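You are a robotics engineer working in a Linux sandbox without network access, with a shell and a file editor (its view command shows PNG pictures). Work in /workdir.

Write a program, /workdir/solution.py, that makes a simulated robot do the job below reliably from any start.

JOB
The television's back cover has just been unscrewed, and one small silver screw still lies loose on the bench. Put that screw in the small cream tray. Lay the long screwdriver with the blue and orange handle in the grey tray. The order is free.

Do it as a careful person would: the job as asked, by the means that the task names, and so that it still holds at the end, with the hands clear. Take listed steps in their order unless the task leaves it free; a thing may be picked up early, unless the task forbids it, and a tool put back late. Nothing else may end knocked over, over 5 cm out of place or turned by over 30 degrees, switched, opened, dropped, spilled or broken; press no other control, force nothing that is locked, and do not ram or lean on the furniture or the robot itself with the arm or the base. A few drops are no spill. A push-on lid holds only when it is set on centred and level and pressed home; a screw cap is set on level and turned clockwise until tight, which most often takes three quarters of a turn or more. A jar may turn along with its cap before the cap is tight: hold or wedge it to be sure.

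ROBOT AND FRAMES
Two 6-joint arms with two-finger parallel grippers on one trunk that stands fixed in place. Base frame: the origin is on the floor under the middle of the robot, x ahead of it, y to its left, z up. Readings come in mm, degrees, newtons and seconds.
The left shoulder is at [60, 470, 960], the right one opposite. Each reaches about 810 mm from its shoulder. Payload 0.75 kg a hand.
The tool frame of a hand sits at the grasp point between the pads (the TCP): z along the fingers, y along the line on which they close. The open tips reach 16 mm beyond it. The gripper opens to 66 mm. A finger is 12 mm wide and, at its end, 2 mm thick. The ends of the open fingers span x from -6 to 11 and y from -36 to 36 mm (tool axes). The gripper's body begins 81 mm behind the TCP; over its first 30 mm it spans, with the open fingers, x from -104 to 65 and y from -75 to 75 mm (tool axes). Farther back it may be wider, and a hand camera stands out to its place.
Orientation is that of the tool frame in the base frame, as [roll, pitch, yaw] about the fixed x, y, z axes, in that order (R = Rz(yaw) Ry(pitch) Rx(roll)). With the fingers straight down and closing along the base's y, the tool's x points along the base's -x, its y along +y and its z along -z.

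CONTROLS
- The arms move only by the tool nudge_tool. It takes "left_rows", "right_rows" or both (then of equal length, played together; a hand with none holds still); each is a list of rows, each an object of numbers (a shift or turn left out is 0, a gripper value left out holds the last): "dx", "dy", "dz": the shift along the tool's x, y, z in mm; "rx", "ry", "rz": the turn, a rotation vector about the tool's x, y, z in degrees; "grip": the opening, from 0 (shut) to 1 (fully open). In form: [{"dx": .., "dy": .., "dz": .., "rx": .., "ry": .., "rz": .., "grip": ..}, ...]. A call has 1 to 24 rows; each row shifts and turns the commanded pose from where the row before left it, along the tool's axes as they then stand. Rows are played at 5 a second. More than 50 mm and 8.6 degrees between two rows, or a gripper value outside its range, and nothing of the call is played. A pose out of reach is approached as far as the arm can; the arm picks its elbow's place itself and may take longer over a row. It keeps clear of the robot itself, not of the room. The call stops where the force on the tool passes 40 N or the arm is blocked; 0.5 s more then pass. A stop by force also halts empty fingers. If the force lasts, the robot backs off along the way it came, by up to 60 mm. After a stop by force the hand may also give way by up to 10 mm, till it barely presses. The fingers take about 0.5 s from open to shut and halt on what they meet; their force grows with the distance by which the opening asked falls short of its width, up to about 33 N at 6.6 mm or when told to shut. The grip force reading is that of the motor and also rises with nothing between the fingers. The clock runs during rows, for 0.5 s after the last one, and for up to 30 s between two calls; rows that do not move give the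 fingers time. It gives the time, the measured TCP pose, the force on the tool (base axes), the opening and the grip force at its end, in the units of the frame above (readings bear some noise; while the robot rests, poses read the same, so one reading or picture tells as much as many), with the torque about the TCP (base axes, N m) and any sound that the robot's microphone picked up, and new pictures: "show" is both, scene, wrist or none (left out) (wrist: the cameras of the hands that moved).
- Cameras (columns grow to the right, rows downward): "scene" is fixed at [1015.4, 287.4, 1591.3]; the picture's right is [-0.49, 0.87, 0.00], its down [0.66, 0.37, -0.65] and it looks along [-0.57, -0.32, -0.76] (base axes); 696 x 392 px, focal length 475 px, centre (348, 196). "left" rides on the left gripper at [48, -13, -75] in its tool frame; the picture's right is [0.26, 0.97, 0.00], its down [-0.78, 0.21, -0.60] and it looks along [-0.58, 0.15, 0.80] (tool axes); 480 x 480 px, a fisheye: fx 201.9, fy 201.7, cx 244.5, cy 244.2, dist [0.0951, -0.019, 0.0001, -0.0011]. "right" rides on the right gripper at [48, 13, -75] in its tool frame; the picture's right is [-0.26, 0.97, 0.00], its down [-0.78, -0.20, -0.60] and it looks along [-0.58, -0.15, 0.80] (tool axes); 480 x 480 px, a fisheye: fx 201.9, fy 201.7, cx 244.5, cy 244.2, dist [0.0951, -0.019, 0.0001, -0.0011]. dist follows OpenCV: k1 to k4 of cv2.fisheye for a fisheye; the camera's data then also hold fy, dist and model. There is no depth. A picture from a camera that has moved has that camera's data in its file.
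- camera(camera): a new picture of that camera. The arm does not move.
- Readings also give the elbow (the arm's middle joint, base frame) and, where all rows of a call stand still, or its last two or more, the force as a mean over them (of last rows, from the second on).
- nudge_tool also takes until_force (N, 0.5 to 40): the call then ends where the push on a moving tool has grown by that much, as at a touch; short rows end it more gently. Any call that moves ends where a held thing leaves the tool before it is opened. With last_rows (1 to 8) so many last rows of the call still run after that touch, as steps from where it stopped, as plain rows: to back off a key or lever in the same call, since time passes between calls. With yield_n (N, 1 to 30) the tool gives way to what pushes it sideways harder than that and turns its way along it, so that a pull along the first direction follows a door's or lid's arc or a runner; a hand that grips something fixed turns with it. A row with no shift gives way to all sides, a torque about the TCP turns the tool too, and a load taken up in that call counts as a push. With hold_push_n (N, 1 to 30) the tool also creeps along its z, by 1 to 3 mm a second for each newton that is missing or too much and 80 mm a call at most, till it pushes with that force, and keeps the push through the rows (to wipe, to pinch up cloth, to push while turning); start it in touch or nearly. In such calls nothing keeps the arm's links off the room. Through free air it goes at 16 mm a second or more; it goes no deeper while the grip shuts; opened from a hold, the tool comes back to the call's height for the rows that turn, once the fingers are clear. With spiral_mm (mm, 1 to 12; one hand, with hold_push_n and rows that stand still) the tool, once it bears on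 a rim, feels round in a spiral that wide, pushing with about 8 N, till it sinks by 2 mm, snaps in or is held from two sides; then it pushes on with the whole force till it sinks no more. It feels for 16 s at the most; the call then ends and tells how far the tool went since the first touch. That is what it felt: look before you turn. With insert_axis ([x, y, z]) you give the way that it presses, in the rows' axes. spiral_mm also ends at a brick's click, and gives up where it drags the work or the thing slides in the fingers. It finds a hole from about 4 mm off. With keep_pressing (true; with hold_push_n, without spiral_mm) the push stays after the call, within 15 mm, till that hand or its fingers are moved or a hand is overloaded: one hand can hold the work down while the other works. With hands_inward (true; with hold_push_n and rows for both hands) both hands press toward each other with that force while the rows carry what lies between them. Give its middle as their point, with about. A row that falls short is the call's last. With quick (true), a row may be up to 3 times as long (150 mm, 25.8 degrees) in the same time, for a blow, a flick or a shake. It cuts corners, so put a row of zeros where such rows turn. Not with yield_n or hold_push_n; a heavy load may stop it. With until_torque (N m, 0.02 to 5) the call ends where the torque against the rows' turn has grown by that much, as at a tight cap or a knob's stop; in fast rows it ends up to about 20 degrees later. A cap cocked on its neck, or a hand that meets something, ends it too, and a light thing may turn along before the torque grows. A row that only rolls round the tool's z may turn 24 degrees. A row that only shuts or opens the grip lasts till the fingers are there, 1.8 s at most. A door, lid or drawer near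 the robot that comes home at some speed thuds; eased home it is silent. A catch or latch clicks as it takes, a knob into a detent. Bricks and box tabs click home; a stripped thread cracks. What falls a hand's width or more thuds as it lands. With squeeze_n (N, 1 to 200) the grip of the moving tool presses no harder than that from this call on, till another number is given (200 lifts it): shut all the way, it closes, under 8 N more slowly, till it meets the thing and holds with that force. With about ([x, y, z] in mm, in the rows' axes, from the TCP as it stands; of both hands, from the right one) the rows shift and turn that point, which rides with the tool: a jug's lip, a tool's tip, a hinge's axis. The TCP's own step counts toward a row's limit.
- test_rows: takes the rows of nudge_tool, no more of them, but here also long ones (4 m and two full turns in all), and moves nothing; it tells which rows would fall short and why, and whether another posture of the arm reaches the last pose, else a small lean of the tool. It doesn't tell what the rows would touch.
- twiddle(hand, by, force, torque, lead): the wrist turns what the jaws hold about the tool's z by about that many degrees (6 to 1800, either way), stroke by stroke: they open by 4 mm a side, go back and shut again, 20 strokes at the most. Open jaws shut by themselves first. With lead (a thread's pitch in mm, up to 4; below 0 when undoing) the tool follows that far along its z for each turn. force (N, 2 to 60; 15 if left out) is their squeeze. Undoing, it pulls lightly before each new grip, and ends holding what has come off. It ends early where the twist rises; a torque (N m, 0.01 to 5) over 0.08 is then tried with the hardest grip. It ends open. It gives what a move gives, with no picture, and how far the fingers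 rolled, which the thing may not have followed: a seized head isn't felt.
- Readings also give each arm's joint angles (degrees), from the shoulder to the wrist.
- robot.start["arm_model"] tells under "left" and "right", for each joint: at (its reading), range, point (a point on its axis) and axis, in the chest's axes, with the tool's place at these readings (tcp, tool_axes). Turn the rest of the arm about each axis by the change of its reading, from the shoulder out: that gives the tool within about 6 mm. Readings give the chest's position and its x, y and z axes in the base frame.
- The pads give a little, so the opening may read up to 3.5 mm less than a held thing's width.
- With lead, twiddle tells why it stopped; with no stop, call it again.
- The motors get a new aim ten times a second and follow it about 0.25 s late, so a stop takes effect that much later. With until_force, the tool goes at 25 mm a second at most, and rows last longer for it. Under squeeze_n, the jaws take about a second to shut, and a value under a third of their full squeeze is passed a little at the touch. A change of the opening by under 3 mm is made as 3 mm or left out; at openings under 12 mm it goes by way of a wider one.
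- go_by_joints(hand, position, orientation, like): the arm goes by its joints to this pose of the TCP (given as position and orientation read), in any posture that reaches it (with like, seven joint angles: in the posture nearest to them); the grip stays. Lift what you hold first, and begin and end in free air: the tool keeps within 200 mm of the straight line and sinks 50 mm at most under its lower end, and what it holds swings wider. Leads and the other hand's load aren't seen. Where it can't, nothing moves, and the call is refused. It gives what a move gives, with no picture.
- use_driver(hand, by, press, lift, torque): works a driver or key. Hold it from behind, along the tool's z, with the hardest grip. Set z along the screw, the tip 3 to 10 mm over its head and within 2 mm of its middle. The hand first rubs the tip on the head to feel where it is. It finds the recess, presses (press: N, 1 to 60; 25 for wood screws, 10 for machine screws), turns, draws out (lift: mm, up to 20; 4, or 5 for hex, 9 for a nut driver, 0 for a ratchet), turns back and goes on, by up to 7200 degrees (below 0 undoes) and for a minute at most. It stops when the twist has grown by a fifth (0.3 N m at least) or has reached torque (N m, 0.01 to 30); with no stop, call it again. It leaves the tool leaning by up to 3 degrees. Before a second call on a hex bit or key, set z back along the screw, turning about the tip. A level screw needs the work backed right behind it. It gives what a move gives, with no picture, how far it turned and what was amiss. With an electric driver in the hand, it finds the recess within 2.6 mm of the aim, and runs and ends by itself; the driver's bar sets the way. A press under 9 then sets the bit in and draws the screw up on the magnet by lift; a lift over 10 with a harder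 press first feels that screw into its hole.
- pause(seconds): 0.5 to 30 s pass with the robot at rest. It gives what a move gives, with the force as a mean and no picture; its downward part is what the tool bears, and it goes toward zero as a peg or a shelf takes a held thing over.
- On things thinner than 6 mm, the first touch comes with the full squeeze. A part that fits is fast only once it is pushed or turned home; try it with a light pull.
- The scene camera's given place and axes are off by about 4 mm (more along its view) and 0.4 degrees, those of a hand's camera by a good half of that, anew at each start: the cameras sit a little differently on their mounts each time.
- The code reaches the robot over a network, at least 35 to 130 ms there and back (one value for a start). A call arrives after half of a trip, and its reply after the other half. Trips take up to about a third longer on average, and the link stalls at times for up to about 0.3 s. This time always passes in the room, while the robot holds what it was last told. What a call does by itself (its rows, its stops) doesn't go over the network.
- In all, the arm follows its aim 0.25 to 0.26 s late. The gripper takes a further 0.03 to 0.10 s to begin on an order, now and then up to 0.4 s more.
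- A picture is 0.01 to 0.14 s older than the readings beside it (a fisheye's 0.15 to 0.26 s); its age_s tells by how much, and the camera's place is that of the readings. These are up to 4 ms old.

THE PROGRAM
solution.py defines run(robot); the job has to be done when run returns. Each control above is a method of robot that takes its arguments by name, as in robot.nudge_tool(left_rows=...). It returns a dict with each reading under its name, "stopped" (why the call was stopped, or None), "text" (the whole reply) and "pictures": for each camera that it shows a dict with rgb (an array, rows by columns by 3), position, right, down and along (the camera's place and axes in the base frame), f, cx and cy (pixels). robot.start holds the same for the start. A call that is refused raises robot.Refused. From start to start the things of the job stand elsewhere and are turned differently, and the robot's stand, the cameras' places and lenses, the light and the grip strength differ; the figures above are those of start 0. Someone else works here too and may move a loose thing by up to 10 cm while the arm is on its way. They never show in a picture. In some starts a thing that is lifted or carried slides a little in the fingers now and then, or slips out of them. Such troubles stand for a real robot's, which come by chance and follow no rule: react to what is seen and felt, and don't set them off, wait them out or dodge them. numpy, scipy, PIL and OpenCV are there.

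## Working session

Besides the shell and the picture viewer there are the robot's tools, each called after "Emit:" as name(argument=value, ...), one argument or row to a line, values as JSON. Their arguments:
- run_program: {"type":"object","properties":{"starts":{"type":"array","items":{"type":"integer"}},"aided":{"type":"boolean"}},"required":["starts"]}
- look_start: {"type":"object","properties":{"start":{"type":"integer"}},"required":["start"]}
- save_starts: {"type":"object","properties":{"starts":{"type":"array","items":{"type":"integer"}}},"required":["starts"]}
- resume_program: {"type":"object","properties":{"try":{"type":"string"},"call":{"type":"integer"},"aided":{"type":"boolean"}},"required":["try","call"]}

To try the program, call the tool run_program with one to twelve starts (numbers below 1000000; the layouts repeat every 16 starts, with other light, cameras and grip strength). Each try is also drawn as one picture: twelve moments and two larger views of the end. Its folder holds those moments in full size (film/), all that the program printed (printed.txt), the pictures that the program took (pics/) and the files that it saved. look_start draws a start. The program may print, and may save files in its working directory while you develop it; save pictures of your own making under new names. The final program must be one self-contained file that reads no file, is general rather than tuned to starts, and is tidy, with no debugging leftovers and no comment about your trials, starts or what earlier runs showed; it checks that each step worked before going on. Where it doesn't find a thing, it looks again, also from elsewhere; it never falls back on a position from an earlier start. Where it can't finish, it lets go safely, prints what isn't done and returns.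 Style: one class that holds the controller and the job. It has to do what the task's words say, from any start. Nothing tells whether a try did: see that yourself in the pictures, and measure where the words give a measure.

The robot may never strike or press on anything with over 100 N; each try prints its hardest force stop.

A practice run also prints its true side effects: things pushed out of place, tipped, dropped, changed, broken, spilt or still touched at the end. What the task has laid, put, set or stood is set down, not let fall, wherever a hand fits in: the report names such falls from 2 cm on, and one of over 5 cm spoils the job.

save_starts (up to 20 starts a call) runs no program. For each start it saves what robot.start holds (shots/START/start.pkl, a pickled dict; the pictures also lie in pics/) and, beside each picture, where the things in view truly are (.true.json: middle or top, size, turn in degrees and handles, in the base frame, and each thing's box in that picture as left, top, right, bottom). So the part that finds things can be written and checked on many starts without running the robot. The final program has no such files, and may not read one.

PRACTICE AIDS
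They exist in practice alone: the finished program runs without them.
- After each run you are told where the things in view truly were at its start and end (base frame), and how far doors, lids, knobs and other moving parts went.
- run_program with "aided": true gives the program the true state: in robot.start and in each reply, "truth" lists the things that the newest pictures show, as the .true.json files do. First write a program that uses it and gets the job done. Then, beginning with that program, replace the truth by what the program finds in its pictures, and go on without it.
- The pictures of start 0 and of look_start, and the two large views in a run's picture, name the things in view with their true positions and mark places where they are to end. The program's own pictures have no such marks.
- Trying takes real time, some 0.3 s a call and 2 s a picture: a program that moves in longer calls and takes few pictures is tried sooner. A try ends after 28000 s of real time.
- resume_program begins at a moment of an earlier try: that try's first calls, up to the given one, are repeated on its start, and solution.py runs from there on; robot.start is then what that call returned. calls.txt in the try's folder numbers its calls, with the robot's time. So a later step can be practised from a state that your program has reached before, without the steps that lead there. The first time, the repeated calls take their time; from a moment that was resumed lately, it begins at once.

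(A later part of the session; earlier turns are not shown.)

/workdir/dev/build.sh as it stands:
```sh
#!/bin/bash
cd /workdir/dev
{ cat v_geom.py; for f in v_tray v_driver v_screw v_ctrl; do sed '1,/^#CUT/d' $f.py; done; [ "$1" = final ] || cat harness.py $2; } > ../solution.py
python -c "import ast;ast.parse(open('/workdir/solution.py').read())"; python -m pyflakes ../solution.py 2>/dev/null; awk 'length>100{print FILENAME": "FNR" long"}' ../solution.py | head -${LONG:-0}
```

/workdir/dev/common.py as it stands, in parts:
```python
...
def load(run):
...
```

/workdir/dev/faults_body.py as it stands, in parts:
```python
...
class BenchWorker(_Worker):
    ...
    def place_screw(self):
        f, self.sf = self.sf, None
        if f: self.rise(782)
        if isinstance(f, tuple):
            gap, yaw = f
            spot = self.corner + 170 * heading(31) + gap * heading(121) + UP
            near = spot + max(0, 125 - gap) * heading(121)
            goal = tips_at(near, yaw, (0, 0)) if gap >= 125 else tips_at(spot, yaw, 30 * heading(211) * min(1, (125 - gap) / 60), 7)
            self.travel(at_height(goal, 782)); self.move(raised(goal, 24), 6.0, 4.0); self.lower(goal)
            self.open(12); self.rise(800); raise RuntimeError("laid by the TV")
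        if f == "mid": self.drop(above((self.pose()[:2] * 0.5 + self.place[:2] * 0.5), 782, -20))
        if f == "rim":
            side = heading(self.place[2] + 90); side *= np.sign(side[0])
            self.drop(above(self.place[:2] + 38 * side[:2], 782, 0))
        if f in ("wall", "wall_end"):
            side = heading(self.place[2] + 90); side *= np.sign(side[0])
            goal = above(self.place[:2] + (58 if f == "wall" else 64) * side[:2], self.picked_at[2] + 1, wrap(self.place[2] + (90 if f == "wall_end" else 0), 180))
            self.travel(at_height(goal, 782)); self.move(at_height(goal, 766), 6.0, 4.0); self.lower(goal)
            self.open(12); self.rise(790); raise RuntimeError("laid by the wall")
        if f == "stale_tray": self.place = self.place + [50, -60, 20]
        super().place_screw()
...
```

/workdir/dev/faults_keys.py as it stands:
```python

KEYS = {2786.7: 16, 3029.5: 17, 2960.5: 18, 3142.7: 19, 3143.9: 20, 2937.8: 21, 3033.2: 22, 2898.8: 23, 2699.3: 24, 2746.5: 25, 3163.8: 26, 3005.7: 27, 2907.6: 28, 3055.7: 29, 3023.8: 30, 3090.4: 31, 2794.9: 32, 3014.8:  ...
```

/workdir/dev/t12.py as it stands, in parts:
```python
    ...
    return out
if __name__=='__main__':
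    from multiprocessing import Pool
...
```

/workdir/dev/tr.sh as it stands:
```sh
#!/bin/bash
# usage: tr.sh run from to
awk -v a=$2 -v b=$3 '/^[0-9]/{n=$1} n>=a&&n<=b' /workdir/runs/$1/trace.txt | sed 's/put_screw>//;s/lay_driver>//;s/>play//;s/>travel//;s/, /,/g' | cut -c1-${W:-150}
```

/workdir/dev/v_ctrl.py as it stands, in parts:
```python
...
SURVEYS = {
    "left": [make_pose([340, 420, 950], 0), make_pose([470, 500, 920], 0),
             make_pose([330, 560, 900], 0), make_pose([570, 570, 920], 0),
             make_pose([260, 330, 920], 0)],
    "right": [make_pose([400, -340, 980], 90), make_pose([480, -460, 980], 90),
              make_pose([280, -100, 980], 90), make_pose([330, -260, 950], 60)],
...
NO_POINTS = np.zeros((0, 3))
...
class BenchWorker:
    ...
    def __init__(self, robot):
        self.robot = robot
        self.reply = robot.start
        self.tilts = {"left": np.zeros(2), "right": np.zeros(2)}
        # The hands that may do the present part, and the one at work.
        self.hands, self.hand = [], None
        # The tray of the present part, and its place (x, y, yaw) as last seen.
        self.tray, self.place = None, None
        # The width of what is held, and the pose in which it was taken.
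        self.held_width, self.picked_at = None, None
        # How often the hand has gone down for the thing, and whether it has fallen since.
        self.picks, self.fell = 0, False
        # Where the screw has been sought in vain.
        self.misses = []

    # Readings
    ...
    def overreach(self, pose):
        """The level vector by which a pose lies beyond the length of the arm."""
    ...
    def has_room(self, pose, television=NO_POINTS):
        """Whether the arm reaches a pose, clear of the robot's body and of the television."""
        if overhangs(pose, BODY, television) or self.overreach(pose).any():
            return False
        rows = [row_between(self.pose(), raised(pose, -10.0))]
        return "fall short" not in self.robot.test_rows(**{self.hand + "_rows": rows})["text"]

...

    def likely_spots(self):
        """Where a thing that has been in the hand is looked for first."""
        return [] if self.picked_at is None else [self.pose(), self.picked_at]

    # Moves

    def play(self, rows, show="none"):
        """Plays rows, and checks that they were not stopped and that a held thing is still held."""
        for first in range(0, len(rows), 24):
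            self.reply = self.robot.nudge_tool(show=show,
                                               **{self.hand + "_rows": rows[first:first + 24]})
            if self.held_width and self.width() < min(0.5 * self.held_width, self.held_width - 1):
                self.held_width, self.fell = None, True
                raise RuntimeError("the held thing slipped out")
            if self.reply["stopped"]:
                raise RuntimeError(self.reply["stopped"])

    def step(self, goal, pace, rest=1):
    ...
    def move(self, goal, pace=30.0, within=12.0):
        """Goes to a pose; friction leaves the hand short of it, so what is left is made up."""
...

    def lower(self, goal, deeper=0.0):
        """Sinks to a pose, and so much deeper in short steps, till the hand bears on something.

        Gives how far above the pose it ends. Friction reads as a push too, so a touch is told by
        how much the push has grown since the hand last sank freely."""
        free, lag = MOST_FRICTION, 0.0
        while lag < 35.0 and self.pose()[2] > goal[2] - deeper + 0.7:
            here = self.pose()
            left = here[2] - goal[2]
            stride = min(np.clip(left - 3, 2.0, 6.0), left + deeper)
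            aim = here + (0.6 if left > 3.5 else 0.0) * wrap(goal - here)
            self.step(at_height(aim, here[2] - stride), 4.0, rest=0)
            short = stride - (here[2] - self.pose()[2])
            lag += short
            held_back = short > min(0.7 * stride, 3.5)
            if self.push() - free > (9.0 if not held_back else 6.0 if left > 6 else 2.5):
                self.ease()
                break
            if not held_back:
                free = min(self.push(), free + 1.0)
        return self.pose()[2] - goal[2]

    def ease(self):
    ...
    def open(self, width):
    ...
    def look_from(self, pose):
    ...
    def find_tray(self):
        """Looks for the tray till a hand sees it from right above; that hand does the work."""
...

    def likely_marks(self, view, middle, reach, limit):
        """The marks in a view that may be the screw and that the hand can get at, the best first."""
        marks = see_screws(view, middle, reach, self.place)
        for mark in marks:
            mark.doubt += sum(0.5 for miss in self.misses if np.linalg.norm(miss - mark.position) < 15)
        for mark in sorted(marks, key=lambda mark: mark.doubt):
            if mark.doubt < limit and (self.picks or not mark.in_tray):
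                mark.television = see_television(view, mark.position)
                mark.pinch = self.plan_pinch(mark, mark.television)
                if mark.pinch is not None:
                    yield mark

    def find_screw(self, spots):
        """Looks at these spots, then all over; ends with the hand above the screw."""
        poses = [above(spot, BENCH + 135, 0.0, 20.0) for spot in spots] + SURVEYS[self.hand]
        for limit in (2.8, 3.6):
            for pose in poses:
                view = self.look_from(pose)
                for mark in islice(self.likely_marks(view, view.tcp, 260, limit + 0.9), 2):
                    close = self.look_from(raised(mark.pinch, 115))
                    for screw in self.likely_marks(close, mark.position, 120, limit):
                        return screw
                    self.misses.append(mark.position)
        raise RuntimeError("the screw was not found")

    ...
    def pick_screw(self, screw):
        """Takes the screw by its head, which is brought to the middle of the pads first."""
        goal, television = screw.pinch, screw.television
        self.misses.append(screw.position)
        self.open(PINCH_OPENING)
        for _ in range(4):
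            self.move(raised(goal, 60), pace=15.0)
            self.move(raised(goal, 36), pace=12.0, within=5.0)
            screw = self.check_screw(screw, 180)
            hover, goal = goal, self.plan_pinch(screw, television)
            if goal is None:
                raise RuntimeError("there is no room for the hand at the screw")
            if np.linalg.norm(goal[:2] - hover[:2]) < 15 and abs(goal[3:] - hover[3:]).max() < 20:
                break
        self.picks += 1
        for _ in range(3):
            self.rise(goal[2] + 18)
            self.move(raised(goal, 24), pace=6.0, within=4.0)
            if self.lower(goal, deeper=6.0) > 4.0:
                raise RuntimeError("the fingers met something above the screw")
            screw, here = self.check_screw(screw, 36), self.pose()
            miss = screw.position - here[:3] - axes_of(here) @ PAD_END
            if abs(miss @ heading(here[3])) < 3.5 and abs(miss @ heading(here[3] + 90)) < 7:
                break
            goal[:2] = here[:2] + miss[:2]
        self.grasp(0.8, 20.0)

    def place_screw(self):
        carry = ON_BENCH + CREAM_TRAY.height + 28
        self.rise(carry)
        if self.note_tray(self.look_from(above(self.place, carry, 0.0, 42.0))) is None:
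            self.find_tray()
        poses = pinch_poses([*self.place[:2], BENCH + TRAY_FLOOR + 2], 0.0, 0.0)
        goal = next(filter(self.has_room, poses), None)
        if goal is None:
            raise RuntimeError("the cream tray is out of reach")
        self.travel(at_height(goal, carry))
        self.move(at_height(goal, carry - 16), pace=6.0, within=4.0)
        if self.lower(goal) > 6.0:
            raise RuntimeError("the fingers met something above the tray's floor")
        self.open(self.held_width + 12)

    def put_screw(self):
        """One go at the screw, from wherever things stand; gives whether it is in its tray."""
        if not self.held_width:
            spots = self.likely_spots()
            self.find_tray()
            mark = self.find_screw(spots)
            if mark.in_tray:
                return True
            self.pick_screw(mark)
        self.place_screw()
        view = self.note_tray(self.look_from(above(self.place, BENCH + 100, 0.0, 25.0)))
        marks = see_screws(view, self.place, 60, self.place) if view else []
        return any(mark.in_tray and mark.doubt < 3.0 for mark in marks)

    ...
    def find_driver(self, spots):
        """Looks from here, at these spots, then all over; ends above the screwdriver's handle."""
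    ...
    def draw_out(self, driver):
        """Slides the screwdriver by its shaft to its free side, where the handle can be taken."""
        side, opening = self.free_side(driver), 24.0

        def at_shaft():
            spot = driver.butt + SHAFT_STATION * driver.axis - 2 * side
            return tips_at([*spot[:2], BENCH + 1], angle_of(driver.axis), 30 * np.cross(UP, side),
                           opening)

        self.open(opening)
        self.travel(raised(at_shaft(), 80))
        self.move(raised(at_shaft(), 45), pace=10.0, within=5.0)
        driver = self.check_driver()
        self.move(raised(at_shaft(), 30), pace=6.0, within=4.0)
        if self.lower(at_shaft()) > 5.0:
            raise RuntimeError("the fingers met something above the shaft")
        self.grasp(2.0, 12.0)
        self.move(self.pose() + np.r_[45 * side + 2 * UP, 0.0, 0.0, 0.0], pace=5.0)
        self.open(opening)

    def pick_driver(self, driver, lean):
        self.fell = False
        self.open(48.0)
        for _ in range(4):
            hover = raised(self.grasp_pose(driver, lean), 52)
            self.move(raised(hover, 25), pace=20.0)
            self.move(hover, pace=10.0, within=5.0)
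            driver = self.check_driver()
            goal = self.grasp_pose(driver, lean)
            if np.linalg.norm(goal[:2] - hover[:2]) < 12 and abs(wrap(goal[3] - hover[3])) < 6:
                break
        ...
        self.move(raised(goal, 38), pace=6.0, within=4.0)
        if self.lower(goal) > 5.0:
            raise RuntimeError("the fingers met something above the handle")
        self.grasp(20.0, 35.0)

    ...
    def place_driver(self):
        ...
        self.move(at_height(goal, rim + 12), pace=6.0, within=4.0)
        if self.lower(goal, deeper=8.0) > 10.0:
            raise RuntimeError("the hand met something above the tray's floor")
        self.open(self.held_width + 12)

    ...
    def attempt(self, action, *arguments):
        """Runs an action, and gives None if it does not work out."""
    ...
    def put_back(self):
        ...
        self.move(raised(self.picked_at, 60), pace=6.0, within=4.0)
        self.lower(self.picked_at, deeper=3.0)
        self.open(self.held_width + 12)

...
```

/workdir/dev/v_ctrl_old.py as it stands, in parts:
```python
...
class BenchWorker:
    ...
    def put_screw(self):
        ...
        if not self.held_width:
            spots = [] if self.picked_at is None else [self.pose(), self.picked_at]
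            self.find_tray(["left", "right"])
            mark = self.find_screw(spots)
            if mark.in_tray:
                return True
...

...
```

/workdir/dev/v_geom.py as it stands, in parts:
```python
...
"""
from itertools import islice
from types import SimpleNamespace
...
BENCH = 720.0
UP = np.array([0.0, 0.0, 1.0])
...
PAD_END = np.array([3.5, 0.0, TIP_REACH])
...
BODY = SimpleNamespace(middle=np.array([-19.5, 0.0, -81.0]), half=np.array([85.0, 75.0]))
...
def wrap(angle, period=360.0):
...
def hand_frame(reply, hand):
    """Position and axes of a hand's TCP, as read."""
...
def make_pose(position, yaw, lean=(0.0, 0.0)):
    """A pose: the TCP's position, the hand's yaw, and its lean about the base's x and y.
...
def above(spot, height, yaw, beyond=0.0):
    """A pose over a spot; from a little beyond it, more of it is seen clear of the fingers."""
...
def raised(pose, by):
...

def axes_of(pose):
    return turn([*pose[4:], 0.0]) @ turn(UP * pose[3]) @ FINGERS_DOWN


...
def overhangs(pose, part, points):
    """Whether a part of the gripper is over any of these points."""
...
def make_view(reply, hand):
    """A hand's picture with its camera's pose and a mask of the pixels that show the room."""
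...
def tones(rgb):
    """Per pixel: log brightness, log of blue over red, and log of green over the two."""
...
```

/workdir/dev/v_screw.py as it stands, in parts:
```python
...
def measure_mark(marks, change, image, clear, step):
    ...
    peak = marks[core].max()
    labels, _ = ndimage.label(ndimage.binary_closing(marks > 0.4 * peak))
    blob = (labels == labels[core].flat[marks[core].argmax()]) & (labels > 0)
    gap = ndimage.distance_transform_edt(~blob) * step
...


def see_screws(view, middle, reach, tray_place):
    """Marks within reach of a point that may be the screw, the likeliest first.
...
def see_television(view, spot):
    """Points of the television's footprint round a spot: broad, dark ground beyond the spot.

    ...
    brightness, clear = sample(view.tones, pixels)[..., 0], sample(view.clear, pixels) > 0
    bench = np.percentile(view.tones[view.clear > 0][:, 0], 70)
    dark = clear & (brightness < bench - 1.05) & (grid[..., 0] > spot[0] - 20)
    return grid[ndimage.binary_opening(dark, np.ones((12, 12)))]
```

```bash
cd /workdir/dev && cat ../runs/019_start17/printed.txt | head -30; W=170 ./tr.sh 019_start17 28 75
```

```text
FAULTS (60, -20) 75
Setback: laid by the TV
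Setback: the fingers shut to 0.0 mm
Setback: the fingers shut to 0.0 mm
Setback: the screw was not found
Setback: stopped in row 2 (left hand): the force on the tool passed its limit at 46 N (the readings are from after the stop); the commanded pose is now the measured one
Setback: the screw was not found
Setback: the screw was not found
Setback: the screw was not found
Setback: the screw was not found
Setback: the screw was not found
Setback: the screw was not found
Setback: the screw was not found
Not done: the screw is not seen in the cream tray.
Setback: stopped in row 17 (right hand): the force on the tool passed its limit at 40 N (the readings are from after the stop); the commanded pose is now the measured one
Setback: the screwdriver is not seen in the hand
Done: the screwdriver is in the grey tray.
28 34.3 pick_screw>pick_screw>lower>ease [412.8,405.1,736.1,-54.1,0.2,0.3] F [0.6,-0.6,-2.6] w 30.0 0.1 
29 35.1 pick_screw>pick_screw>check_screw>look [412.3,405.0,735.9,-54.1,0.1,0.5] F [0.8,-0.1,-3.4] w 30.0 0.1 
    fit_screw ([411.6,405.9],-54.2,0.2800000011920929)
30 36.6 pick_screw>pick_screw>grasp [410.5,405.9,736.2,-54.3,0.3,1.0] F [-5.9,1.3,0.2] w 6.6 21.3 
31 38.1 place_screw>rise>move [408.0,406.3,775.5,-54.4,0.4,1.8] F [6.4,-0.7,-9.9] w 6.6 21.1 
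32 41.7 place_screw>move [436.5,336.7,790.2,-20.3,-26.1,-16.3] F [6.8,-1.2,-0.8] w 6.6 21.3 
33 43.4 place_screw>move [434.8,338.2,768.4,-20.3,-25.8,-16.1] F [-2.1,1.1,6.5] w 6.6 20.7 
34 44.4 place_screw>move [432.7,338.4,764.0,-19.7,-25.8,-15.7] F [-5.1,0.8,5.0] w 6.6 20.8 
35 45.3 place_screw>lower [430.9,337.9,757.2,-20.2,-25.8,-15.2] F [-5.1,1.7,6.2] w 6.6 21.3 
36 46.3 place_screw>lower [431.8,338.6,751.4,-19.9,-25.7,-15.4] F [-6.7,1.7,7.6] w 6.6 20.4 
37 47.2 place_screw>lower [432.1,338.5,745.2,-19.8,-25.6,-15.4] F [-8.1,2.5,7.2] w 6.6 20.8 
38 48.0 place_screw>lower [432.3,338.5,742.6,-19.8,-25.6,-15.4] F [-7.6,3.1,7.7] w 6.6 20.7 
39 48.8 place_screw>lower [432.8,338.3,740.6,-19.7,-25.6,-15.5] F [-6.0,2.0,7.6] w 6.6 21.4 
40 49.5 place_screw>lower [433.1,338.3,739.3,-19.7,-25.6,-15.4] F [-8.7,2.2,7.3] w 6.6 21.1 
41 50.7 place_screw>open [432.6,336.9,739.6,-20.3,-25.8,-15.0] F [-8.5,1.3,7.3] w 11.7 0.0 
42 52.6 place_screw>rise>move [431.5,338.4,788.1,-19.9,-25.1,-14.0] F [7.8,-1.4,-10.6] w 11.7 0.1 
43 53.8 place_screw>rise>move [432.4,336.1,800.4,-20.4,-26.0,-15.4] F [11.5,-2.1,-9.5] w 11.7 0.1 
44 55.1 withdraw>open [431.2,336.7,800.3,-20.3,-25.8,-15.0] F [8.9,0.1,-8.7] w 65.9 0.1 
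45 56.7 find_tray>check_tray>look_from>rise>move [428.5,337.1,836.8,-20.5,-25.6,-14.7] F [-0.9,-1.7,-10.2] w 65.9 0.1 
46 58.9 find_tray>check_tray>look_from>move [275.4,354.8,851.8,0.5,-0.3,-1.2] F [11.4,-4.5,-5.4] w 65.9 0.2 
47 59.6 find_tray>check_tray>look_from>look [275.2,354.9,851.8,0.4,-0.2,-1.2] F [11.1,-4.0,-6.9] w 65.9 0.1 
    see_tray ([234.8,355.0,51.7],[-0.2,0.5],[0.62,0.65,0.75,0.78])
48 61.7 find_screw>look_from>move [448.2,334.7,860.6,-0.0,-0.1,-0.5] F [-12.9,3.7,0.7] w 65.9 0.1 
49 62.4 find_screw>look_from>look [448.6,334.6,860.7,-0.0,-0.1,-0.6] F [-13.1,3.8,-1.0] w 65.9 0.1 
    see_screws [([438.7,335.4],[169.0,2.9],False),([454.3,265.4],[-149.8,5.2],False)]
    test_rows every row is in reach
50 66.7 find_screw>look_from>move [435.5,341.9,840.5,108.2,-9.1,-1.5] F [14.3,-4.4,-5.4] w 65.9 0.0 
51 67.4 find_screw>look_from>look [435.4,341.9,840.6,108.2,-9.1,-1.5] F [13.8,-4.7,-5.5] w 65.9 0.0 
    see_screws [([444.4,204.9],[95.1,4.3],False),([469.3,216.0],[101.7,4.7],False)]
52 68.5 find_screw>look_from>rise>move [435.0,342.2,843.5,108.4,-9.1,-1.7] F [7.3,-2.9,-8.0] w 65.9 0.0 
53 72.4 find_screw>look_from>move [431.3,404.5,856.4,0.8,-0.7,-0.2] F [11.0,-3.4,-7.3] w 65.9 0.1 
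54 73.2 find_screw>look_from>look [431.2,404.6,856.5,0.8,-0.7,-0.2] F [11.1,-1.9,-6.3] w 65.9 0.0 
    see_screws [([434.9,337.3],[168.4,4.4],False),([449.2,298.9],[73.2,7.6],False)]
55 74.6 find_screw>look_from>rise>move [427.3,405.2,876.9,0.8,-0.6,0.4] F [0.8,-0.7,-9.9] w 65.9 0.0 
56 76.2 find_screw>look_from>move [344.2,420.9,955.4,0.1,-0.1,-1.1] F [12.8,-2.3,-1.6] w 65.9 0.1 
57 76.9 find_screw>look_from>look [343.8,420.9,955.4,-0.0,-0.1,-1.1] F [13.4,-2.9,-1.2] w 65.9 0.1 
    see_screws [([240.6,238.1],[61.1,5.8],False),([249.4,273.7],[72.3,7.0],False)]
58 78.9 find_screw>look_from>move [467.1,499.4,959.7,-0.5,0.1,-0.8] F [-13.7,-2.3,-3.7] w 65.9 0.1 
59 80.0 find_screw>look_from>move [472.5,499.8,924.3,-0.2,0.1,-0.4] F [2.8,-0.3,6.3] w 65.9 0.0 
60 80.8 find_screw>look_from>look [472.3,499.8,923.9,-0.2,0.1,-0.3] F [0.8,-1.1,5.6] w 65.9 0.1 
    see_screws [([432.7,349.4],[163.8,3.0],False),([678.3,636.9],[94.6,4.5],False)]
    test_rows every row is in reach
61 85.0 find_screw>look_from>move [431.3,356.9,909.4,104.0,-9.3,-0.4] F [15.2,-2.2,-2.0] w 65.9 0.0 
62 86.2 find_screw>look_from>move [434.9,354.7,865.0,104.2,-10.3,-4.2] F [1.4,0.8,6.4] w 65.9 0.0 
63 87.2 find_screw>look_from>move [431.4,354.9,851.7,103.7,-9.7,-2.7] F [0.4,0.3,5.2] w 65.9 0.0 
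64 87.9 find_screw>look_from>look [431.3,354.9,851.5,103.7,-9.7,-2.7] F [-0.5,0.6,5.0] w 65.9 0.2 
    see_screws [([433.9,333.4],[174.5,4.9],False),([505.1,256.5],[-151.6,13.5],False)]
65 89.4 find_screw>look_from>rise>move [424.1,356.3,863.4,103.8,-9.1,-0.5] F [0.7,0.2,-9.8] w 65.9 0.1 
66 90.5 find_screw>look_from>rise>move [431.8,354.0,880.5,103.6,-9.6,-2.4] F [1.6,0.4,-8.8] w 65.9 0.0 
67 94.5 find_screw>look_from>move [334.8,557.7,901.7,0.2,-1.4,-1.3] F [13.1,3.2,-4.5] w 65.9 0.0 
68 95.2 find_screw>look_from>look [334.6,557.7,901.6,0.2,-1.4,-1.3] F [12.1,2.0,-4.3] w 65.9 0.2 
    see_screws [([323.0,756.7],[127.8,4.1],False),([499.0,628.0],[78.7,6.8],False)]
69 97.8 find_screw>look_from>move [567.5,571.0,926.0,0.0,0.4,-0.4] F [-20.3,-3.0,-2.8] w 65.9 0.0 
70 98.5 find_screw>look_from>look [567.7,571.0,926.2,0.0,0.4,-0.4] F [-20.0,-3.1,-3.5] w 65.9 0.2 
    see_screws [([616.2,815.8],[86.7,1.9],False),([751.5,685.8],[-161.0,6.3],False)]
    test_rows left hand would fall short: row 1 (row 1: joint 2 at its end (1 is at the shoulder); short
    test_rows every row is in reach
71 102.1 find_screw>look_from>move [613.2,807.5,921.5,56.3,24.4,-16.4] F [-21.9,-11.8,-0.8] w 65.9 0.2 
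72 103.4 find_screw>look_from>move [616.3,814.0,859.5,56.9,25.6,-16.7] F [3.0,1.6,6.0] w 65.9 0.1 
73 104.2 find_screw>look_from>look [616.2,814.0,859.1,56.9,25.6,-16.7] F [2.8,1.3,5.1] w 65.9 0.0 
    see_screws [([598.9,808.3],[87.4,2.8],False),([690.3,824.8],[71.3,3.7],False)]
    test_rows left hand would fall short: row 1 (row 1: joint 2 at its end (1 is at the shoulder); short
    test_rows every row is in reach
74 105.6 pick_screw>pick_screw>open [616.5,813.9,858.5,57.0,25.4,-16.8] F [0.9,-1.9,4.0] w 30.0 0.0 
75 108.5 pick_screw>pick_screw>move [596.8,804.4,793.8,87.4,29.9,-1.2] F [-21.3,-8.3,3.1] w 30.0 0.1 
```

```bash
cd /workdir/dev && python t26.py 019_start17 49 51 64 73
```

```text
(no output)
```

View /workdir/dev/o.png

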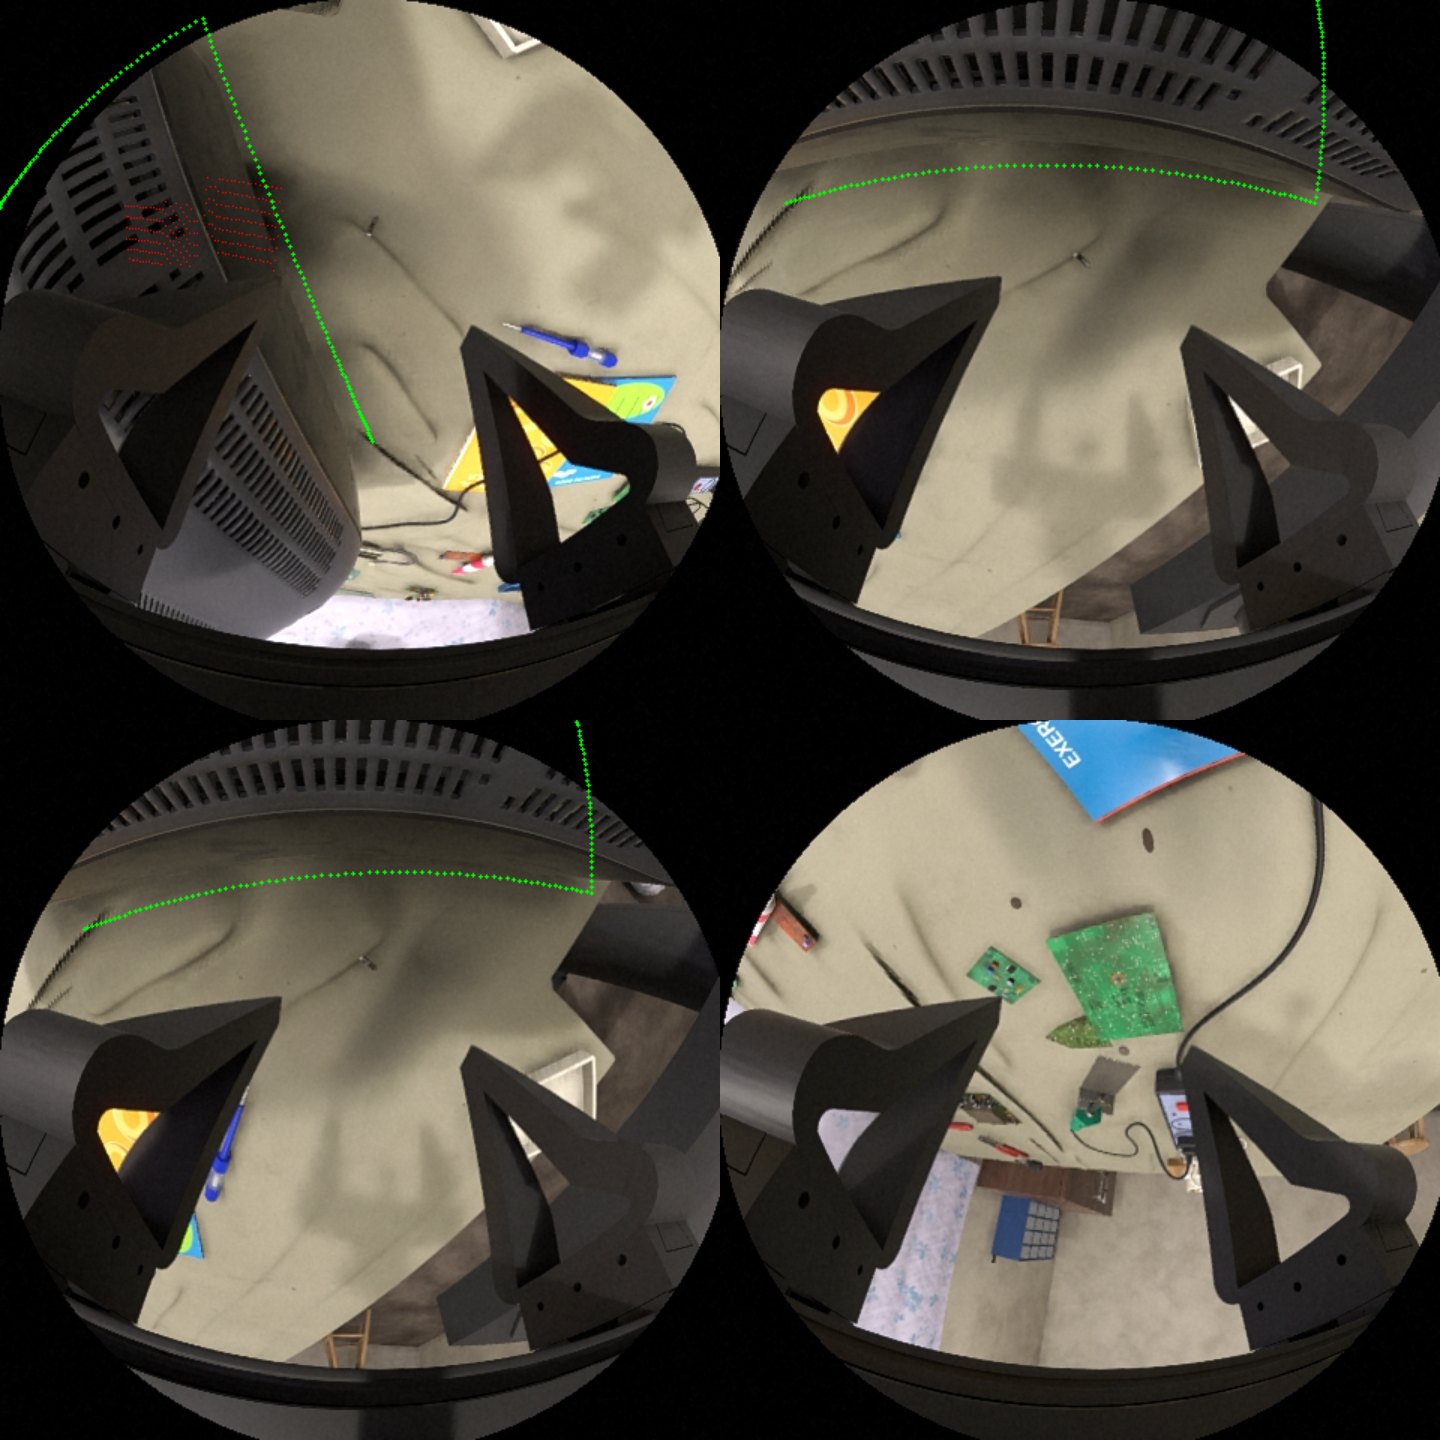

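```bash
cd /workdir/dev && cat > t28.py <<'EOF'
import sys,glob,time; sys.path.insert(0,'/workdir/dev')
from common import load, sheet
from v_screw import *
cases={'019_start17':(436,337),'019_start18':None,'019_start16':None}
for run in cases:
    L=load(run)
    k=[n for n,(t,r) in enumerate(L) if t.endswith('place_screw>open>play')][0]
    p,ax=hand_frame(L[k][1],'left'); spot=p+ax@PAD_END
    print(run,spot.round())
    cnt=0
    for n,(tag,r) in list(enumerate(L))[k:]:
        if 'left' not in (r.get('pictures') or {}) or 'pick_screw' in tag: continue
        if 'grasp' in tag: break
        v=make_view(r,'left')
        if np.linalg.norm(v.tcp[:2]-spot[:2])>260: continue
        ms=[m for m in see_screws(v,spot,30,np.array([0,0,0.]))]
        bench = np.median(v.tones[v.clear > 0], axis=0)
        cnt+=1
        if cnt>12: break
        if not ms: print(n,v.tcp.round(),'none'); continue
        m=ms[0]; b,bl,_=m.ground-bench
        print(n,v.tcp.round(),m.position[:2].round(),'%.1f'%m.doubt,np.round([(m.length - 17) / 2.5, (m.width - 4.6) / 1.2, np.log(m.peak / 0.48) / 0.3,m.busy / 0.07, m.colour / 0.05, min(0.0, b + 0.35) / 0.15,bl/0.04],1))
EOF
python t28.py
```

```text
Traceback (most recent call last):
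  File "/workdir/dev/t28.py", line 7, in <module>
    k=[n for n,(t,r) in enumerate(L) if t.endswith('place_screw>open>play')][0]
      ~~~~~~~~~~~~~~~~~~~~~~~~~~~~~~~~~~~~~~~~~~~~~~~~~~~~~~~~~~~~~~~~~~~~~~^^^
IndexError: list index out of range
```

```bash
cd /workdir/dev && sed -i "s/t.endswith('place_screw>open>play')/'place_screw>open' in t/" t28.py && python t28.py
```

```text
019_start17 [434. 331. 724.]
47 [275. 355. 852.] [445. 322.] 3.1 [ 1.  -1.   0.6  2.3  0.9  0.  -1. ]
49 [449. 335. 861.] [439. 335.] 2.8 [-1.8 -0.9  0.3  1.9  0.1  0.  -0.5]
51 [435. 342. 841.] [439. 332.] 5.0 [-4.4 -1.3  1.4  1.2  0.4  0.  -0.6]
54 [431. 405. 856.] [435. 337.] 4.4 [-1.  -1.2  0.8  2.5  0.3 -3.1 -0.6]
57 [344. 421. 955.] none
60 [472. 500. 924.] [433. 349.] 3.1 [-1.4 -0.2  0.1  2.3  0.1 -1.1 -0.9]
64 [431. 355. 852.] [434. 333.] 4.9 [-4.3 -0.7 -0.1  2.   0.7  0.  -0.5]
68 [335. 558. 902.] none
99 [272. 363. 848.] [446. 321.] 3.2 [ 1.9 -0.5  0.4  2.2  0.7  0.  -1. ]
106 [432. 410. 850.] [437. 336.] 6.8 [-4.2 -0.8  1.4  1.9  2.2 -4.  -1. ]
109 [343. 419. 955.] none
112 [473. 500. 925.] [432. 350.] 3.3 [-1.8 -0.7  1.   1.7  0.9 -1.1 -0.9]
019_start18 [495. 365. 734.]
47 [319. 370. 854.] [502. 352.] 3.3 [ 2.2 -1.4 -1.1  1.6  0.5  0.  -0.6]
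49 [508. 372. 864.] [496. 346.] 5.5 [-4.9 -1.5 -0.1  1.8  0.3 -0.4 -0.6]
52 [477. 456. 855.] [499. 344.] 3.9 [ 1.   1.3 -1.2  2.4  0.6 -2.  -1.1]
55 [344. 420. 956.] [504. 372.] 11.4 [10.7  0.6 -2.9  2.2  0.4  0.  -0.9]
58 [473. 500. 924.] [503. 341.] 3.1 [ 0.6  0.1 -1.   1.9  0.2 -1.9 -1. ]
61 [506. 348. 856.] [493. 350.] 5.0 [-3.3  0.  -0.4  2.2  0.4  0.  -3. ]
65 [333. 554. 902.] none
67 [571. 572. 928.] [502. 337.] 3.1 [-0.1  0.2 -0.9  2.7  0.3 -0.7 -0.9]
74 [314. 369. 856.] [506. 352.] 3.1 [-1.8 -1.3  1.1  1.1  1.6  0.  -0.5]
78 [313. 369. 845.] [502. 353.] 5.7 [ 3.5 -1.1 -2.4  3.6  0.2  0.  -0.5]
84 [316. 370. 845.] [510. 353.] 4.0 [-3.1  0.1 -0.5  2.2  0.6  0.  -0.5]
88 [312. 366. 844.] [509. 352.] 4.8 [-4.  -0.9  1.1  1.3  1.8  0.  -0.4]
019_start16 [568. 306. 723.]
50 [392. 263. 855.] [552. 322.] 1.6 [ 0.5 -0.1  1.5  0.3  0.4  0.  -0.2]
53 [590. 312. 856.] [557. 304.] 3.8 [ 0.9  0.1 -2.3  2.8  0.3  0.  -0.4]
56 [582. 359. 856.] [560. 306.] 1.6 [-0.3 -0.3  0.1  1.4  0.4 -0.4 -0.5]
58 [565. 310. 852.] [557. 304.] 2.1 [-1.4 -0.8  0.1  1.2  0.2  0.  -0.3]
81 [397. 265. 786.] none
95 [375. 261. 826.] none
```

```bash
cd /workdir/dev && cat > t29.py <<'EOF'
import sys,glob,re,pickle; sys.path.insert(0,'/workdir/dev')
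import numpy as np
SH=[(100,-50),(-50,0),(0,50),(0,50),(0,50),(0,0),(0,0),(-100,-50),(0,0),(0,-50),(-50,50),(-50,0),(0,50),(0,50),(0,50),(0,50)]
for f in sorted(glob.glob('/workdir/runs/*/log.pkl')):
    run=f.split('/')[-2]; sh=np.array(SH[int(run[9:])%16])
    try: L=pickle.load(open(f,'rb'))
    except Exception as e: print(run,'?'); continue
    out=[]
    for hand,nom in (('left',(457,413)),('right',(446,-114))):
        for tag,r in L:
            if r.get(hand+'_gripper_force',0)>10 and r[hand+'_position'][2]<760:
                out.append((np.array(r[hand+'_position'][:2])-sh-nom).round().astype(int).tolist()); break
    print(run,out,end=' | ')
EOF
python t29.py
```

```text
002_start1 [] | 003_start0 [[3, 1], [-9, 19]] | 003_start1 [[1, -1], [-10, 21]] | 003_start14 [[-2, 1], [-8, 20]] | 003_start7 [[0, 0], [-10, 19]] | 004_start4 [] | 005_start1 [[1, 2], [-3, 5]] | 005_start10 [[-2, -2], [4, -9]] | 005_start11 [[-6, 12]] | 005_start12 [[-1, 2], [-6, 12]] | 005_start2 [[1, 3], [-6, 12]] | 005_start3 [[-2, -5], [2, -12]] | 005_start4 [[4, 2], [-4, 4]] | 005_start5 [[0, 2], [-2, 4]] | 005_start6 [[1, 2], [-8, 10]] | 005_start7 [[-2, -3], [-6, 12]] | 005_start8 [[1, 3], [3, -10]] | 005_start9 [[0, 4], [4, -10]] | 007_start100 [[0, -1], [-1, -2]] | 007_start101 [[6, 2], [2, -6]] | 008_start102 [[1, 0], [2, -10]] | 008_start103 [[-7, -8], [0, -6]] | 008_start104 [[-2, 1], [3, -7]] | 008_start105 [[-3, 1], [-4, 4]] | 008_start106 [[0, -1], [1, -2]] | 008_start107 [[-4, 0], [0, -3]] | 008_start108 [[2, 0], [-3, 12]] | 008_start109 [[-6, -2], [1, -14]] | 008_start110 [[-1, 2], [0, -9]] | 008_start111 [[1, 1], [-2, 0]] | 008_start112 [[2, -2], [0, -4]] | 008_start113 [[2, 2], [5, -6]] | 010_start102 [[-1, -1], [2, -7]] | 010_start106 [[-2, -1], [2, -1]] | 010_start109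 [[-5, 2], [1, -15]] | 010_start113 [[-3, 4], [4, -6]] | 012_start16 [[-10, 5], [-2, -7]] | 012_start17 [[1, 2], [0, -6]] | 012_start18 [[-2, -3], [1, -9]] | 012_start19 [[-3, -2], [-3, 4]] | 013_start16 [[-6, 0]] | 013_start18 [[2, -6]] | 015_start0 [] | 016_start18 [] | 017_start7 [] | 018_start16 [[6, -6], [-4, -7]] | 018_start18 [[4, -9], [4, -8]] | 018_start19 [[6, -6], [-4, 2]] | 018_start23 [[3, -7], [-2, -7]] | 019_start16 [[6, -5], [-38, 60]] | 019_start17 [[4, -7], [-35, 63]] | 019_start18 [[2, -8], [-33, 61]] | 019_start19 [[3, -7], [-44, 78]] | 
```

```bash
cd /workdir/dev && cat > t30.py <<'EOF'
import sys,glob,time,pickle; sys.path.insert(0,'/workdir/dev')
from common import load
from v_screw import *
D=[]
for f in sorted(glob.glob('/workdir/runs/0[01]*/log.pkl')):
    run=f.split('/')[-2]
    if run<'007': continue
    L=load(run)
    g=[n for n,(t,r) in enumerate(L) if 'pick_screw' in t and 'grasp' in t and r['left_gripper_width']>1]
    if not g: continue
    p,ax=hand_frame(L[g[0]][1],'left'); spot=p+ax@PAD_END
    for n,(tag,r) in enumerate(L[:g[0]]):
        if 'left' in (r.get('pictures') or {}) and 'find_screw' in tag and np.linalg.norm(np.array(r['left_position'][:2])-spot[:2])<200:
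            D.append(('nat',run,n,r,spot))
    if run in('019_start16','019_start17','019_start18'):
        k=[n for n,(t,r) in enumerate(L) if 'place_screw>open' in t][0]
        spot=np.array({'019_start16':(557,304,723.),'019_start17':(438,334,723.),'019_start18':(499,347,723.)}[run]); c=0
        for n,(tag,r) in list(enumerate(L))[k:]:
            if 'left' not in (r.get('pictures') or {}) or 'pick_screw' in tag: continue
            if 'place_screw' in tag or c>13: break
            if np.linalg.norm(np.array(r['left_position'][:2])-spot[:2])<200: D.append(('tv',run,n,r,spot)); c+=1
pickle.dump(D,open('marks.pkl','wb')); print(len(D),sum(d[0]=='tv' for d in D))
EOF
python t30.py
cat > t31.py <<'EOF'
import sys,pickle,importlib; sys.path.insert(0,'/workdir/dev')
import numpy as np, v_screw
src=open('v_screw.py').read()
D=pickle.load(open('marks.pkl','rb'))
V=[v_screw.make_view(d[3],'left') for d in D]
def ev(name,subs):
    s=src
    for a,b in subs:
        assert a in s,a; s=s.replace(a,b)
    G={}; exec(s,G); R={'far':[],'close':[],'tv':[]}; F={'far':[],'close':[],'tv':[]}
    for d,v in zip(D,V):
        key='tv' if d[0]=='tv' else 'close' if v.tcp[2]<880 else 'far'
        ms=G['see_screws'](v,d[4],130,np.array([0,0,0.]))
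        t=[m.doubt for m in ms if np.linalg.norm(m.position[:2]-d[4][:2])<(20 if key!='far' else 30)]
        f=[m.doubt for m in ms if np.linalg.norm(m.position[:2]-d[4][:2])>=30]
        R[key].append(min(t+[9])); F[key].append(min(f+[9]))
    print(name)
    for k in R: print('  ',k.ljust(6),len(R[k]),'true',np.percentile(R[k],[25,50,75,90,100]).round(1),'false',np.percentile(F[k],[0,10,25,50]).round(1))
if __name__=='__main__':
    ev('base',[])
    ev('clip',[('marks > 0.4 * peak','marks > 0.4 * min(peak, 0.5)')])
    ev('close3',[('binary_closing(marks > 0.4 * peak)','binary_closing(marks > 0.4 * peak, iterations=3)')])
    ev('both',[('binary_closing(marks > 0.4 * peak)','binary_closing(marks > 0.4 * min(peak, 0.5), iterations=3)')])
EOF
time python t31.py
```

```text
89 32
base
   far    27 true [1.3 1.6 1.9 2.5 3.8] false [3.9 4.7 6.  8.1]
   close  30 true [1.  1.1 1.3 1.5 1.7] false [4.9 6.2 6.9 8.2]
   tv     32 true [3.2 3.9 5.  6.7 9. ] false [3.6 4.7 6.1 7.6]
clip
   far    27 true [1.3 1.5 1.9 2.5 3.5] false [3.4 4.9 7.1 8.4]
   close  30 true [0.9 1.1 1.3 1.5 1.7] false [4.8 6.5 7.7 8.2]
   tv     32 true [3.1 3.9 4.8 5.7 9. ] false [3.9 5.4 6.5 7.6]
close3
   far    27 true [1.3 1.6 1.9 2.3 3.5] false [3.9 6.3 7.3 7.9]
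   close  30 true [0.9 1.1 1.3 1.5 1.7] false [4.9 6.3 6.9 8.1]
   tv     32 true [3.2 3.8 4.8 6.6 9. ] false [3.3 4.5 5.7 7.2]
both
   far    27 true [1.3 1.5 1.9 2.3 3.5] false [5.2 6.7 7.6 8.3]
   close  30 true [0.9 1.1 1.2 1.5 1.7] false [4.8 6.4 7.3 8.2]
   tv     32 true [3.1 3.8 4.4 5.3 9. ] false [3.3 4.7 6.3 7.3]
real	0m20.289s
user	0m18.346s
sys	0m2.218s
```

```bash
cd /workdir/dev && cat > t32.py <<'EOF'
from t31 import *
B=('binary_closing(marks > 0.4 * peak)','binary_closing(marks > 0.4 * min(peak, 0.5), iterations=3)')
ev('both+bright',[B,('brightness + 0.35','brightness + 0.65')])
ev('both+bright+busy',[B,('brightness + 0.35','brightness + 0.65'),('mark.busy / 0.07','mark.busy / 0.09')])
ev('0.33',[('binary_closing(marks > 0.4 * peak)','binary_closing(marks > 0.35 * min(peak, 0.5), iterations=4)'),('brightness + 0.35','brightness + 0.65')])
ev('quad',[B,('brightness + 0.35','brightness + 0.65'),("plane = np.c_[offsets[ring], np.ones(ring.sum())]","plane = np.c_[offsets[ring], np.ones(ring.sum()), offsets[ring]**2, offsets[ring].prod(axis=1)]")])
EOF
python t32.py
```

```text
both+bright
   far    27 true [1.3 1.5 1.9 2.3 3.5] false [5.2 6.7 7.6 8.3]
   close  30 true [0.9 1.1 1.2 1.5 1.7] false [4.8 6.4 7.3 8.2]
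   tv     32 true [3.  3.4 4.3 5.3 9. ] false [3.3 4.5 5.9 7.3]
both+bright+busy
   far    27 true [1.2 1.4 1.8 2.2 3.4] false [5.  6.5 7.5 8.2]
   close  30 true [0.8 0.9 1.  1.4 1.7] false [4.2 6.1 7.  7.9]
   tv     32 true [2.6 3.1 4.2 4.8 9. ] false [3.2 4.4 5.7 6.9]
0.33
   far    27 true [1.3 1.5 2.  2.5 3.1] false [6.1 7.1 7.5 8.3]
   close  30 true [0.9 1.  1.2 1.7 1.9] false [4.5 6.8 7.5 8.4]
   tv     32 true [2.8 3.3 4.1 5.2 9. ] false [3.2 4.5 6.  7.6]
quad
   far    27 true [1.1 1.4 1.6 2.1 3.4] false [5.1 6.4 7.4 8.3]
   close  30 true [0.7 0.8 1.  1.3 1.7] false [3.5 6.1 6.5 7.6]
   tv     32 true [2.6 3.1 4.1 4.5 9. ] false [3.2 4.4 5.6 6.8]
```

```bash
cd /workdir/dev && cp v_ctrl.py v_ctrl_019.py && cp v_screw.py v_screw_019.py && python - <<'EOF'
def sub(path, pairs):
    s=open(path).read()
    for a,b in pairs:
        assert s.count(a)==1,(s.count(a),a); s=s.replace(a,b)
    open(path,'w').write(s)
sub('v_screw.py',[
("    labels, _ = ndimage.label(ndimage.binary_closing(marks > 0.4 * peak))\n",
 "    labels, _ = ndimage.label(ndimage.binary_closing(marks > 0.35 * min(peak, 0.5), iterations=3))\n"),
("brightness + 0.35","brightness + 0.65"),
("""    bench = np.percentile(view.tones[view.clear > 0][:, 0], 70)
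    dark = clear & (brightness < bench - 1.05)""","""    bench = np.percentile(brightness[clear], 88)
    dark = clear & (brightness < bench - 1.05)"""),
])
sub('v_geom.py',[
('''def axes_of(pose):''','''def backed(pose, by):
    """A pose drawn back along its fingers."""
    return make_pose(pose[:3] - by * axes_of(pose)[:, 2], pose[3], pose[4:])


def alike(pose, other):
    """Whether two poses are over much the same spot, and turned much the same way."""
    change = pose - other
    return (np.linalg.norm(change[:2]) < 25 and abs(wrap(change[3])) < 15
            and np.linalg.norm(change[4:]) < 4.5)


def axes_of(pose):'''),
])
sub('v_ctrl.py',[
('''        # Where the screw has been sought in vain.
        self.misses = []
''','''        # Where the screw has been sought in vain, and the poses in which a hand met something.
        self.misses, self.bumps = [], []
'''),
('''        """Whether the arm reaches a pose, clear of the robot's body and of the television."""
        if overhangs(pose, BODY, television) or self.overreach(pose).any():
            return False
''','''        """Whether the arm reaches a pose, clear of its own body and of what is in the way."""
        if (overhangs(pose, BODY, television) or self.overreach(pose).any()
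                or any(alike(pose, bump) for bump in self.bumps)):
            return False
'''),
('''    def likely_spots(self):
        """Where a thing that has been in the hand is looked for first."""
        return [] if self.picked_at is None else [self.pose(), self.picked_at]

''',''),
('''            if self.reply["stopped"]:
                raise''','''            if self.reply["stopped"]:
                self.bumps.append(self.pose())
                raise'''),
('''    def lower(self, goal, deeper=0.0):
        """Sinks to a pose, and so much deeper in short steps, till the hand bears on something.

        Gives how far above the pose it ends. Friction reads as a push too, so a touch is told by
        how much the push has grown since the hand last sank freely."""''',
'''    def lower(self, goal, slack, deeper=0.0):
        """Sinks to a pose, and so much deeper in short steps, till the hand bears on something.

        It may end above the pose by the slack. Friction reads as a push too, so a touch is told by
        how much the push has grown since the hand last sank freely."""'''),
('''        return self.pose()[2] - goal[2]
''','''        if self.pose()[2] > goal[2] + slack:
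            self.bumps.append(goal)
            raise RuntimeError("the hand met something on its way down")
'''),
('''    def likely_marks(self, view, middle, reach, limit):
        """The marks in a view that may be the screw and that the hand can get at, the best first."""
        marks = see_screws(view, middle, reach, self.place)
        for mark in marks:
            mark.doubt += sum(0.5 for miss in self.misses if np.linalg.norm(miss - mark.position) < 15)
''','''    def likely_marks(self, view, middle, reach, limit, television=NO_POINTS):
        """The marks in a view that may be the screw and that the hand can get at, best first."""
        marks = see_screws(view, middle, reach, self.place)
        for mark in marks:
            mark.doubt += sum(np.linalg.norm(miss - mark.position) < 15 for miss in self.misses) / 2
'''),
('''                mark.television = see_television(view, mark.position)
''','''                mark.television = np.vstack([television, see_television(view, mark.position)])
'''),
('''    def find_screw(self, spots):
        """Looks at these spots, then all over; ends with the hand above the screw."""
        poses = [above(spot, BENCH + 135, 0.0, 20.0) for spot in spots] + SURVEYS[self.hand]
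        for limit in (2.8, 3.6):
            for pose in poses:
                view = self.look_from(pose)
                for mark in islice(self.likely_marks(view, view.tcp, 260, limit + 0.9), 2):
                    close = self.look_from(raised(mark.pinch, 115))
                    for screw in self.likely_marks(close, mark.position, 120, limit):
''','''    def find_screw(self):
        """Looks along the way it was carried, then all over; ends with the hand above the screw."""
        poses = [] if self.picked_at is None else [self.pose(), backed(self.picked_at, 125)]
        for limit in (2.8, 3.6, 4.6):
            for pose in poses + SURVEYS[self.hand]:
                view = self.look_from(pose)
                for mark in islice(self.likely_marks(view, view.tcp, 260, limit + 0.9), 2):
                    view = self.look_from(backed(mark.pinch, 115))
                    for screw in self.likely_marks(view, mark.position, 120, limit, mark.television):
'''),
('''            if self.lower(goal, deeper=6.0) > 4.0:
                raise RuntimeError("the fingers met something above the screw")
''','''            self.lower(goal, slack=4.0, deeper=6.0)
'''),
('''        if self.lower(goal) > 6.0:
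            raise RuntimeError("the fingers met something above the tray's floor")
''','''        self.lower(goal, slack=6.0)
'''),
('''            spots = self.likely_spots()
            self.find_tray()
            mark = self.find_screw(spots)
''','''            self.find_tray()
            mark = self.find_screw()
'''),
('''        if self.lower(at_shaft()) > 5.0:
            raise RuntimeError("the fingers met something above the shaft")
''','''        self.lower(at_shaft(), slack=5.0)
'''),
('''        if self.lower(goal) > 5.0:
            raise RuntimeError("the fingers met something above the handle")
''','''        self.lower(goal, slack=5.0)
'''),
('''        if self.lower(goal, deeper=8.0) > 10.0:
            raise RuntimeError("the hand met something above the tray's floor")
''','''        self.lower(goal, slack=10.0, deeper=8.0)
'''),
('''            spots = self.likely_spots()
            self.find_tray()
            driver = self.find_driver(spots)
''','''            spots = [] if self.picked_at is None else [self.pose(), self.picked_at]
            self.find_tray()
            driver = self.find_driver(spots)
'''),
('''        self.lower(self.picked_at, deeper=3.0)
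''','''        self.lower(self.picked_at, slack=50.0, deeper=3.0)
'''),
])
sub('faults_body.py',[])
s=open('faults_body.py').read().replace("self.lower(goal)","self.lower(goal, 99)")
open('faults_body.py','w').write(s)
EOF
grep -n "view = self.look_from" v_ctrl.py
```

```text
251:                view = self.look_from(pose)
253:                    view = self.look_from(backed(mark.pinch, 115))
351:                view = self.look_from(above(spot, BENCH + 170, angle_of(driver.axis)))
```

```bash
cd /workdir/dev && cat > ed.py <<'EOF'
def sub(path, pairs):
    s=open(path).read()
    for a,b in pairs:
        assert s.count(a)==1,(s.count(a),a); s=s.replace(a,b)
    open(path,'w').write(s)
EOF
python - <<'EOF'
from ed import sub
sub('v_geom.py',[("from itertools import islice","from itertools import islice, product")])
sub('v_ctrl.py',[
('''        for limit in (2.8, 3.6, 4.6):
            for pose in poses + SURVEYS[self.hand]:
                view = self.look_from(pose)
                for mark in islice(self.likely_marks(view, view.tcp, 260, limit + 0.9), 2):
                    view = self.look_from(backed(mark.pinch, 115))
                    for screw in self.likely_marks(view, mark.position, 120, limit, mark.television):
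                        return screw
                    self.misses.append(mark.position)
''','''        for limit, pose in product((2.8, 3.6, 4.6), poses + SURVEYS[self.hand]):
            view = self.look_from(pose)
            for mark in islice(self.likely_marks(view, view.tcp, 260, limit + 0.9), 2):
                close = self.look_from(backed(mark.pinch, 115))
                for screw in self.likely_marks(close, mark.position, 120, limit, mark.television):
                    return screw
                self.misses.append(mark.position)
'''),
('''        self.move(self.pose() + np.r_[45 * side + 2 * UP, 0.0, 0.0, 0.0], pace=5.0)
''','''        self.attempt(self.move, self.pose() + np.r_[45 * side + 2 * UP, 0.0, 0.0, 0.0], 5.0)
'''),
])
EOF
cat faults_keys.py faults_body.py > faults.py; LONG=20 ./build.sh dev faults.py | grep -v "solution.py: 1[0-9][0-9][0-9]"; wc -l ../solution.py
```

```text
1260 ../solution.py
```

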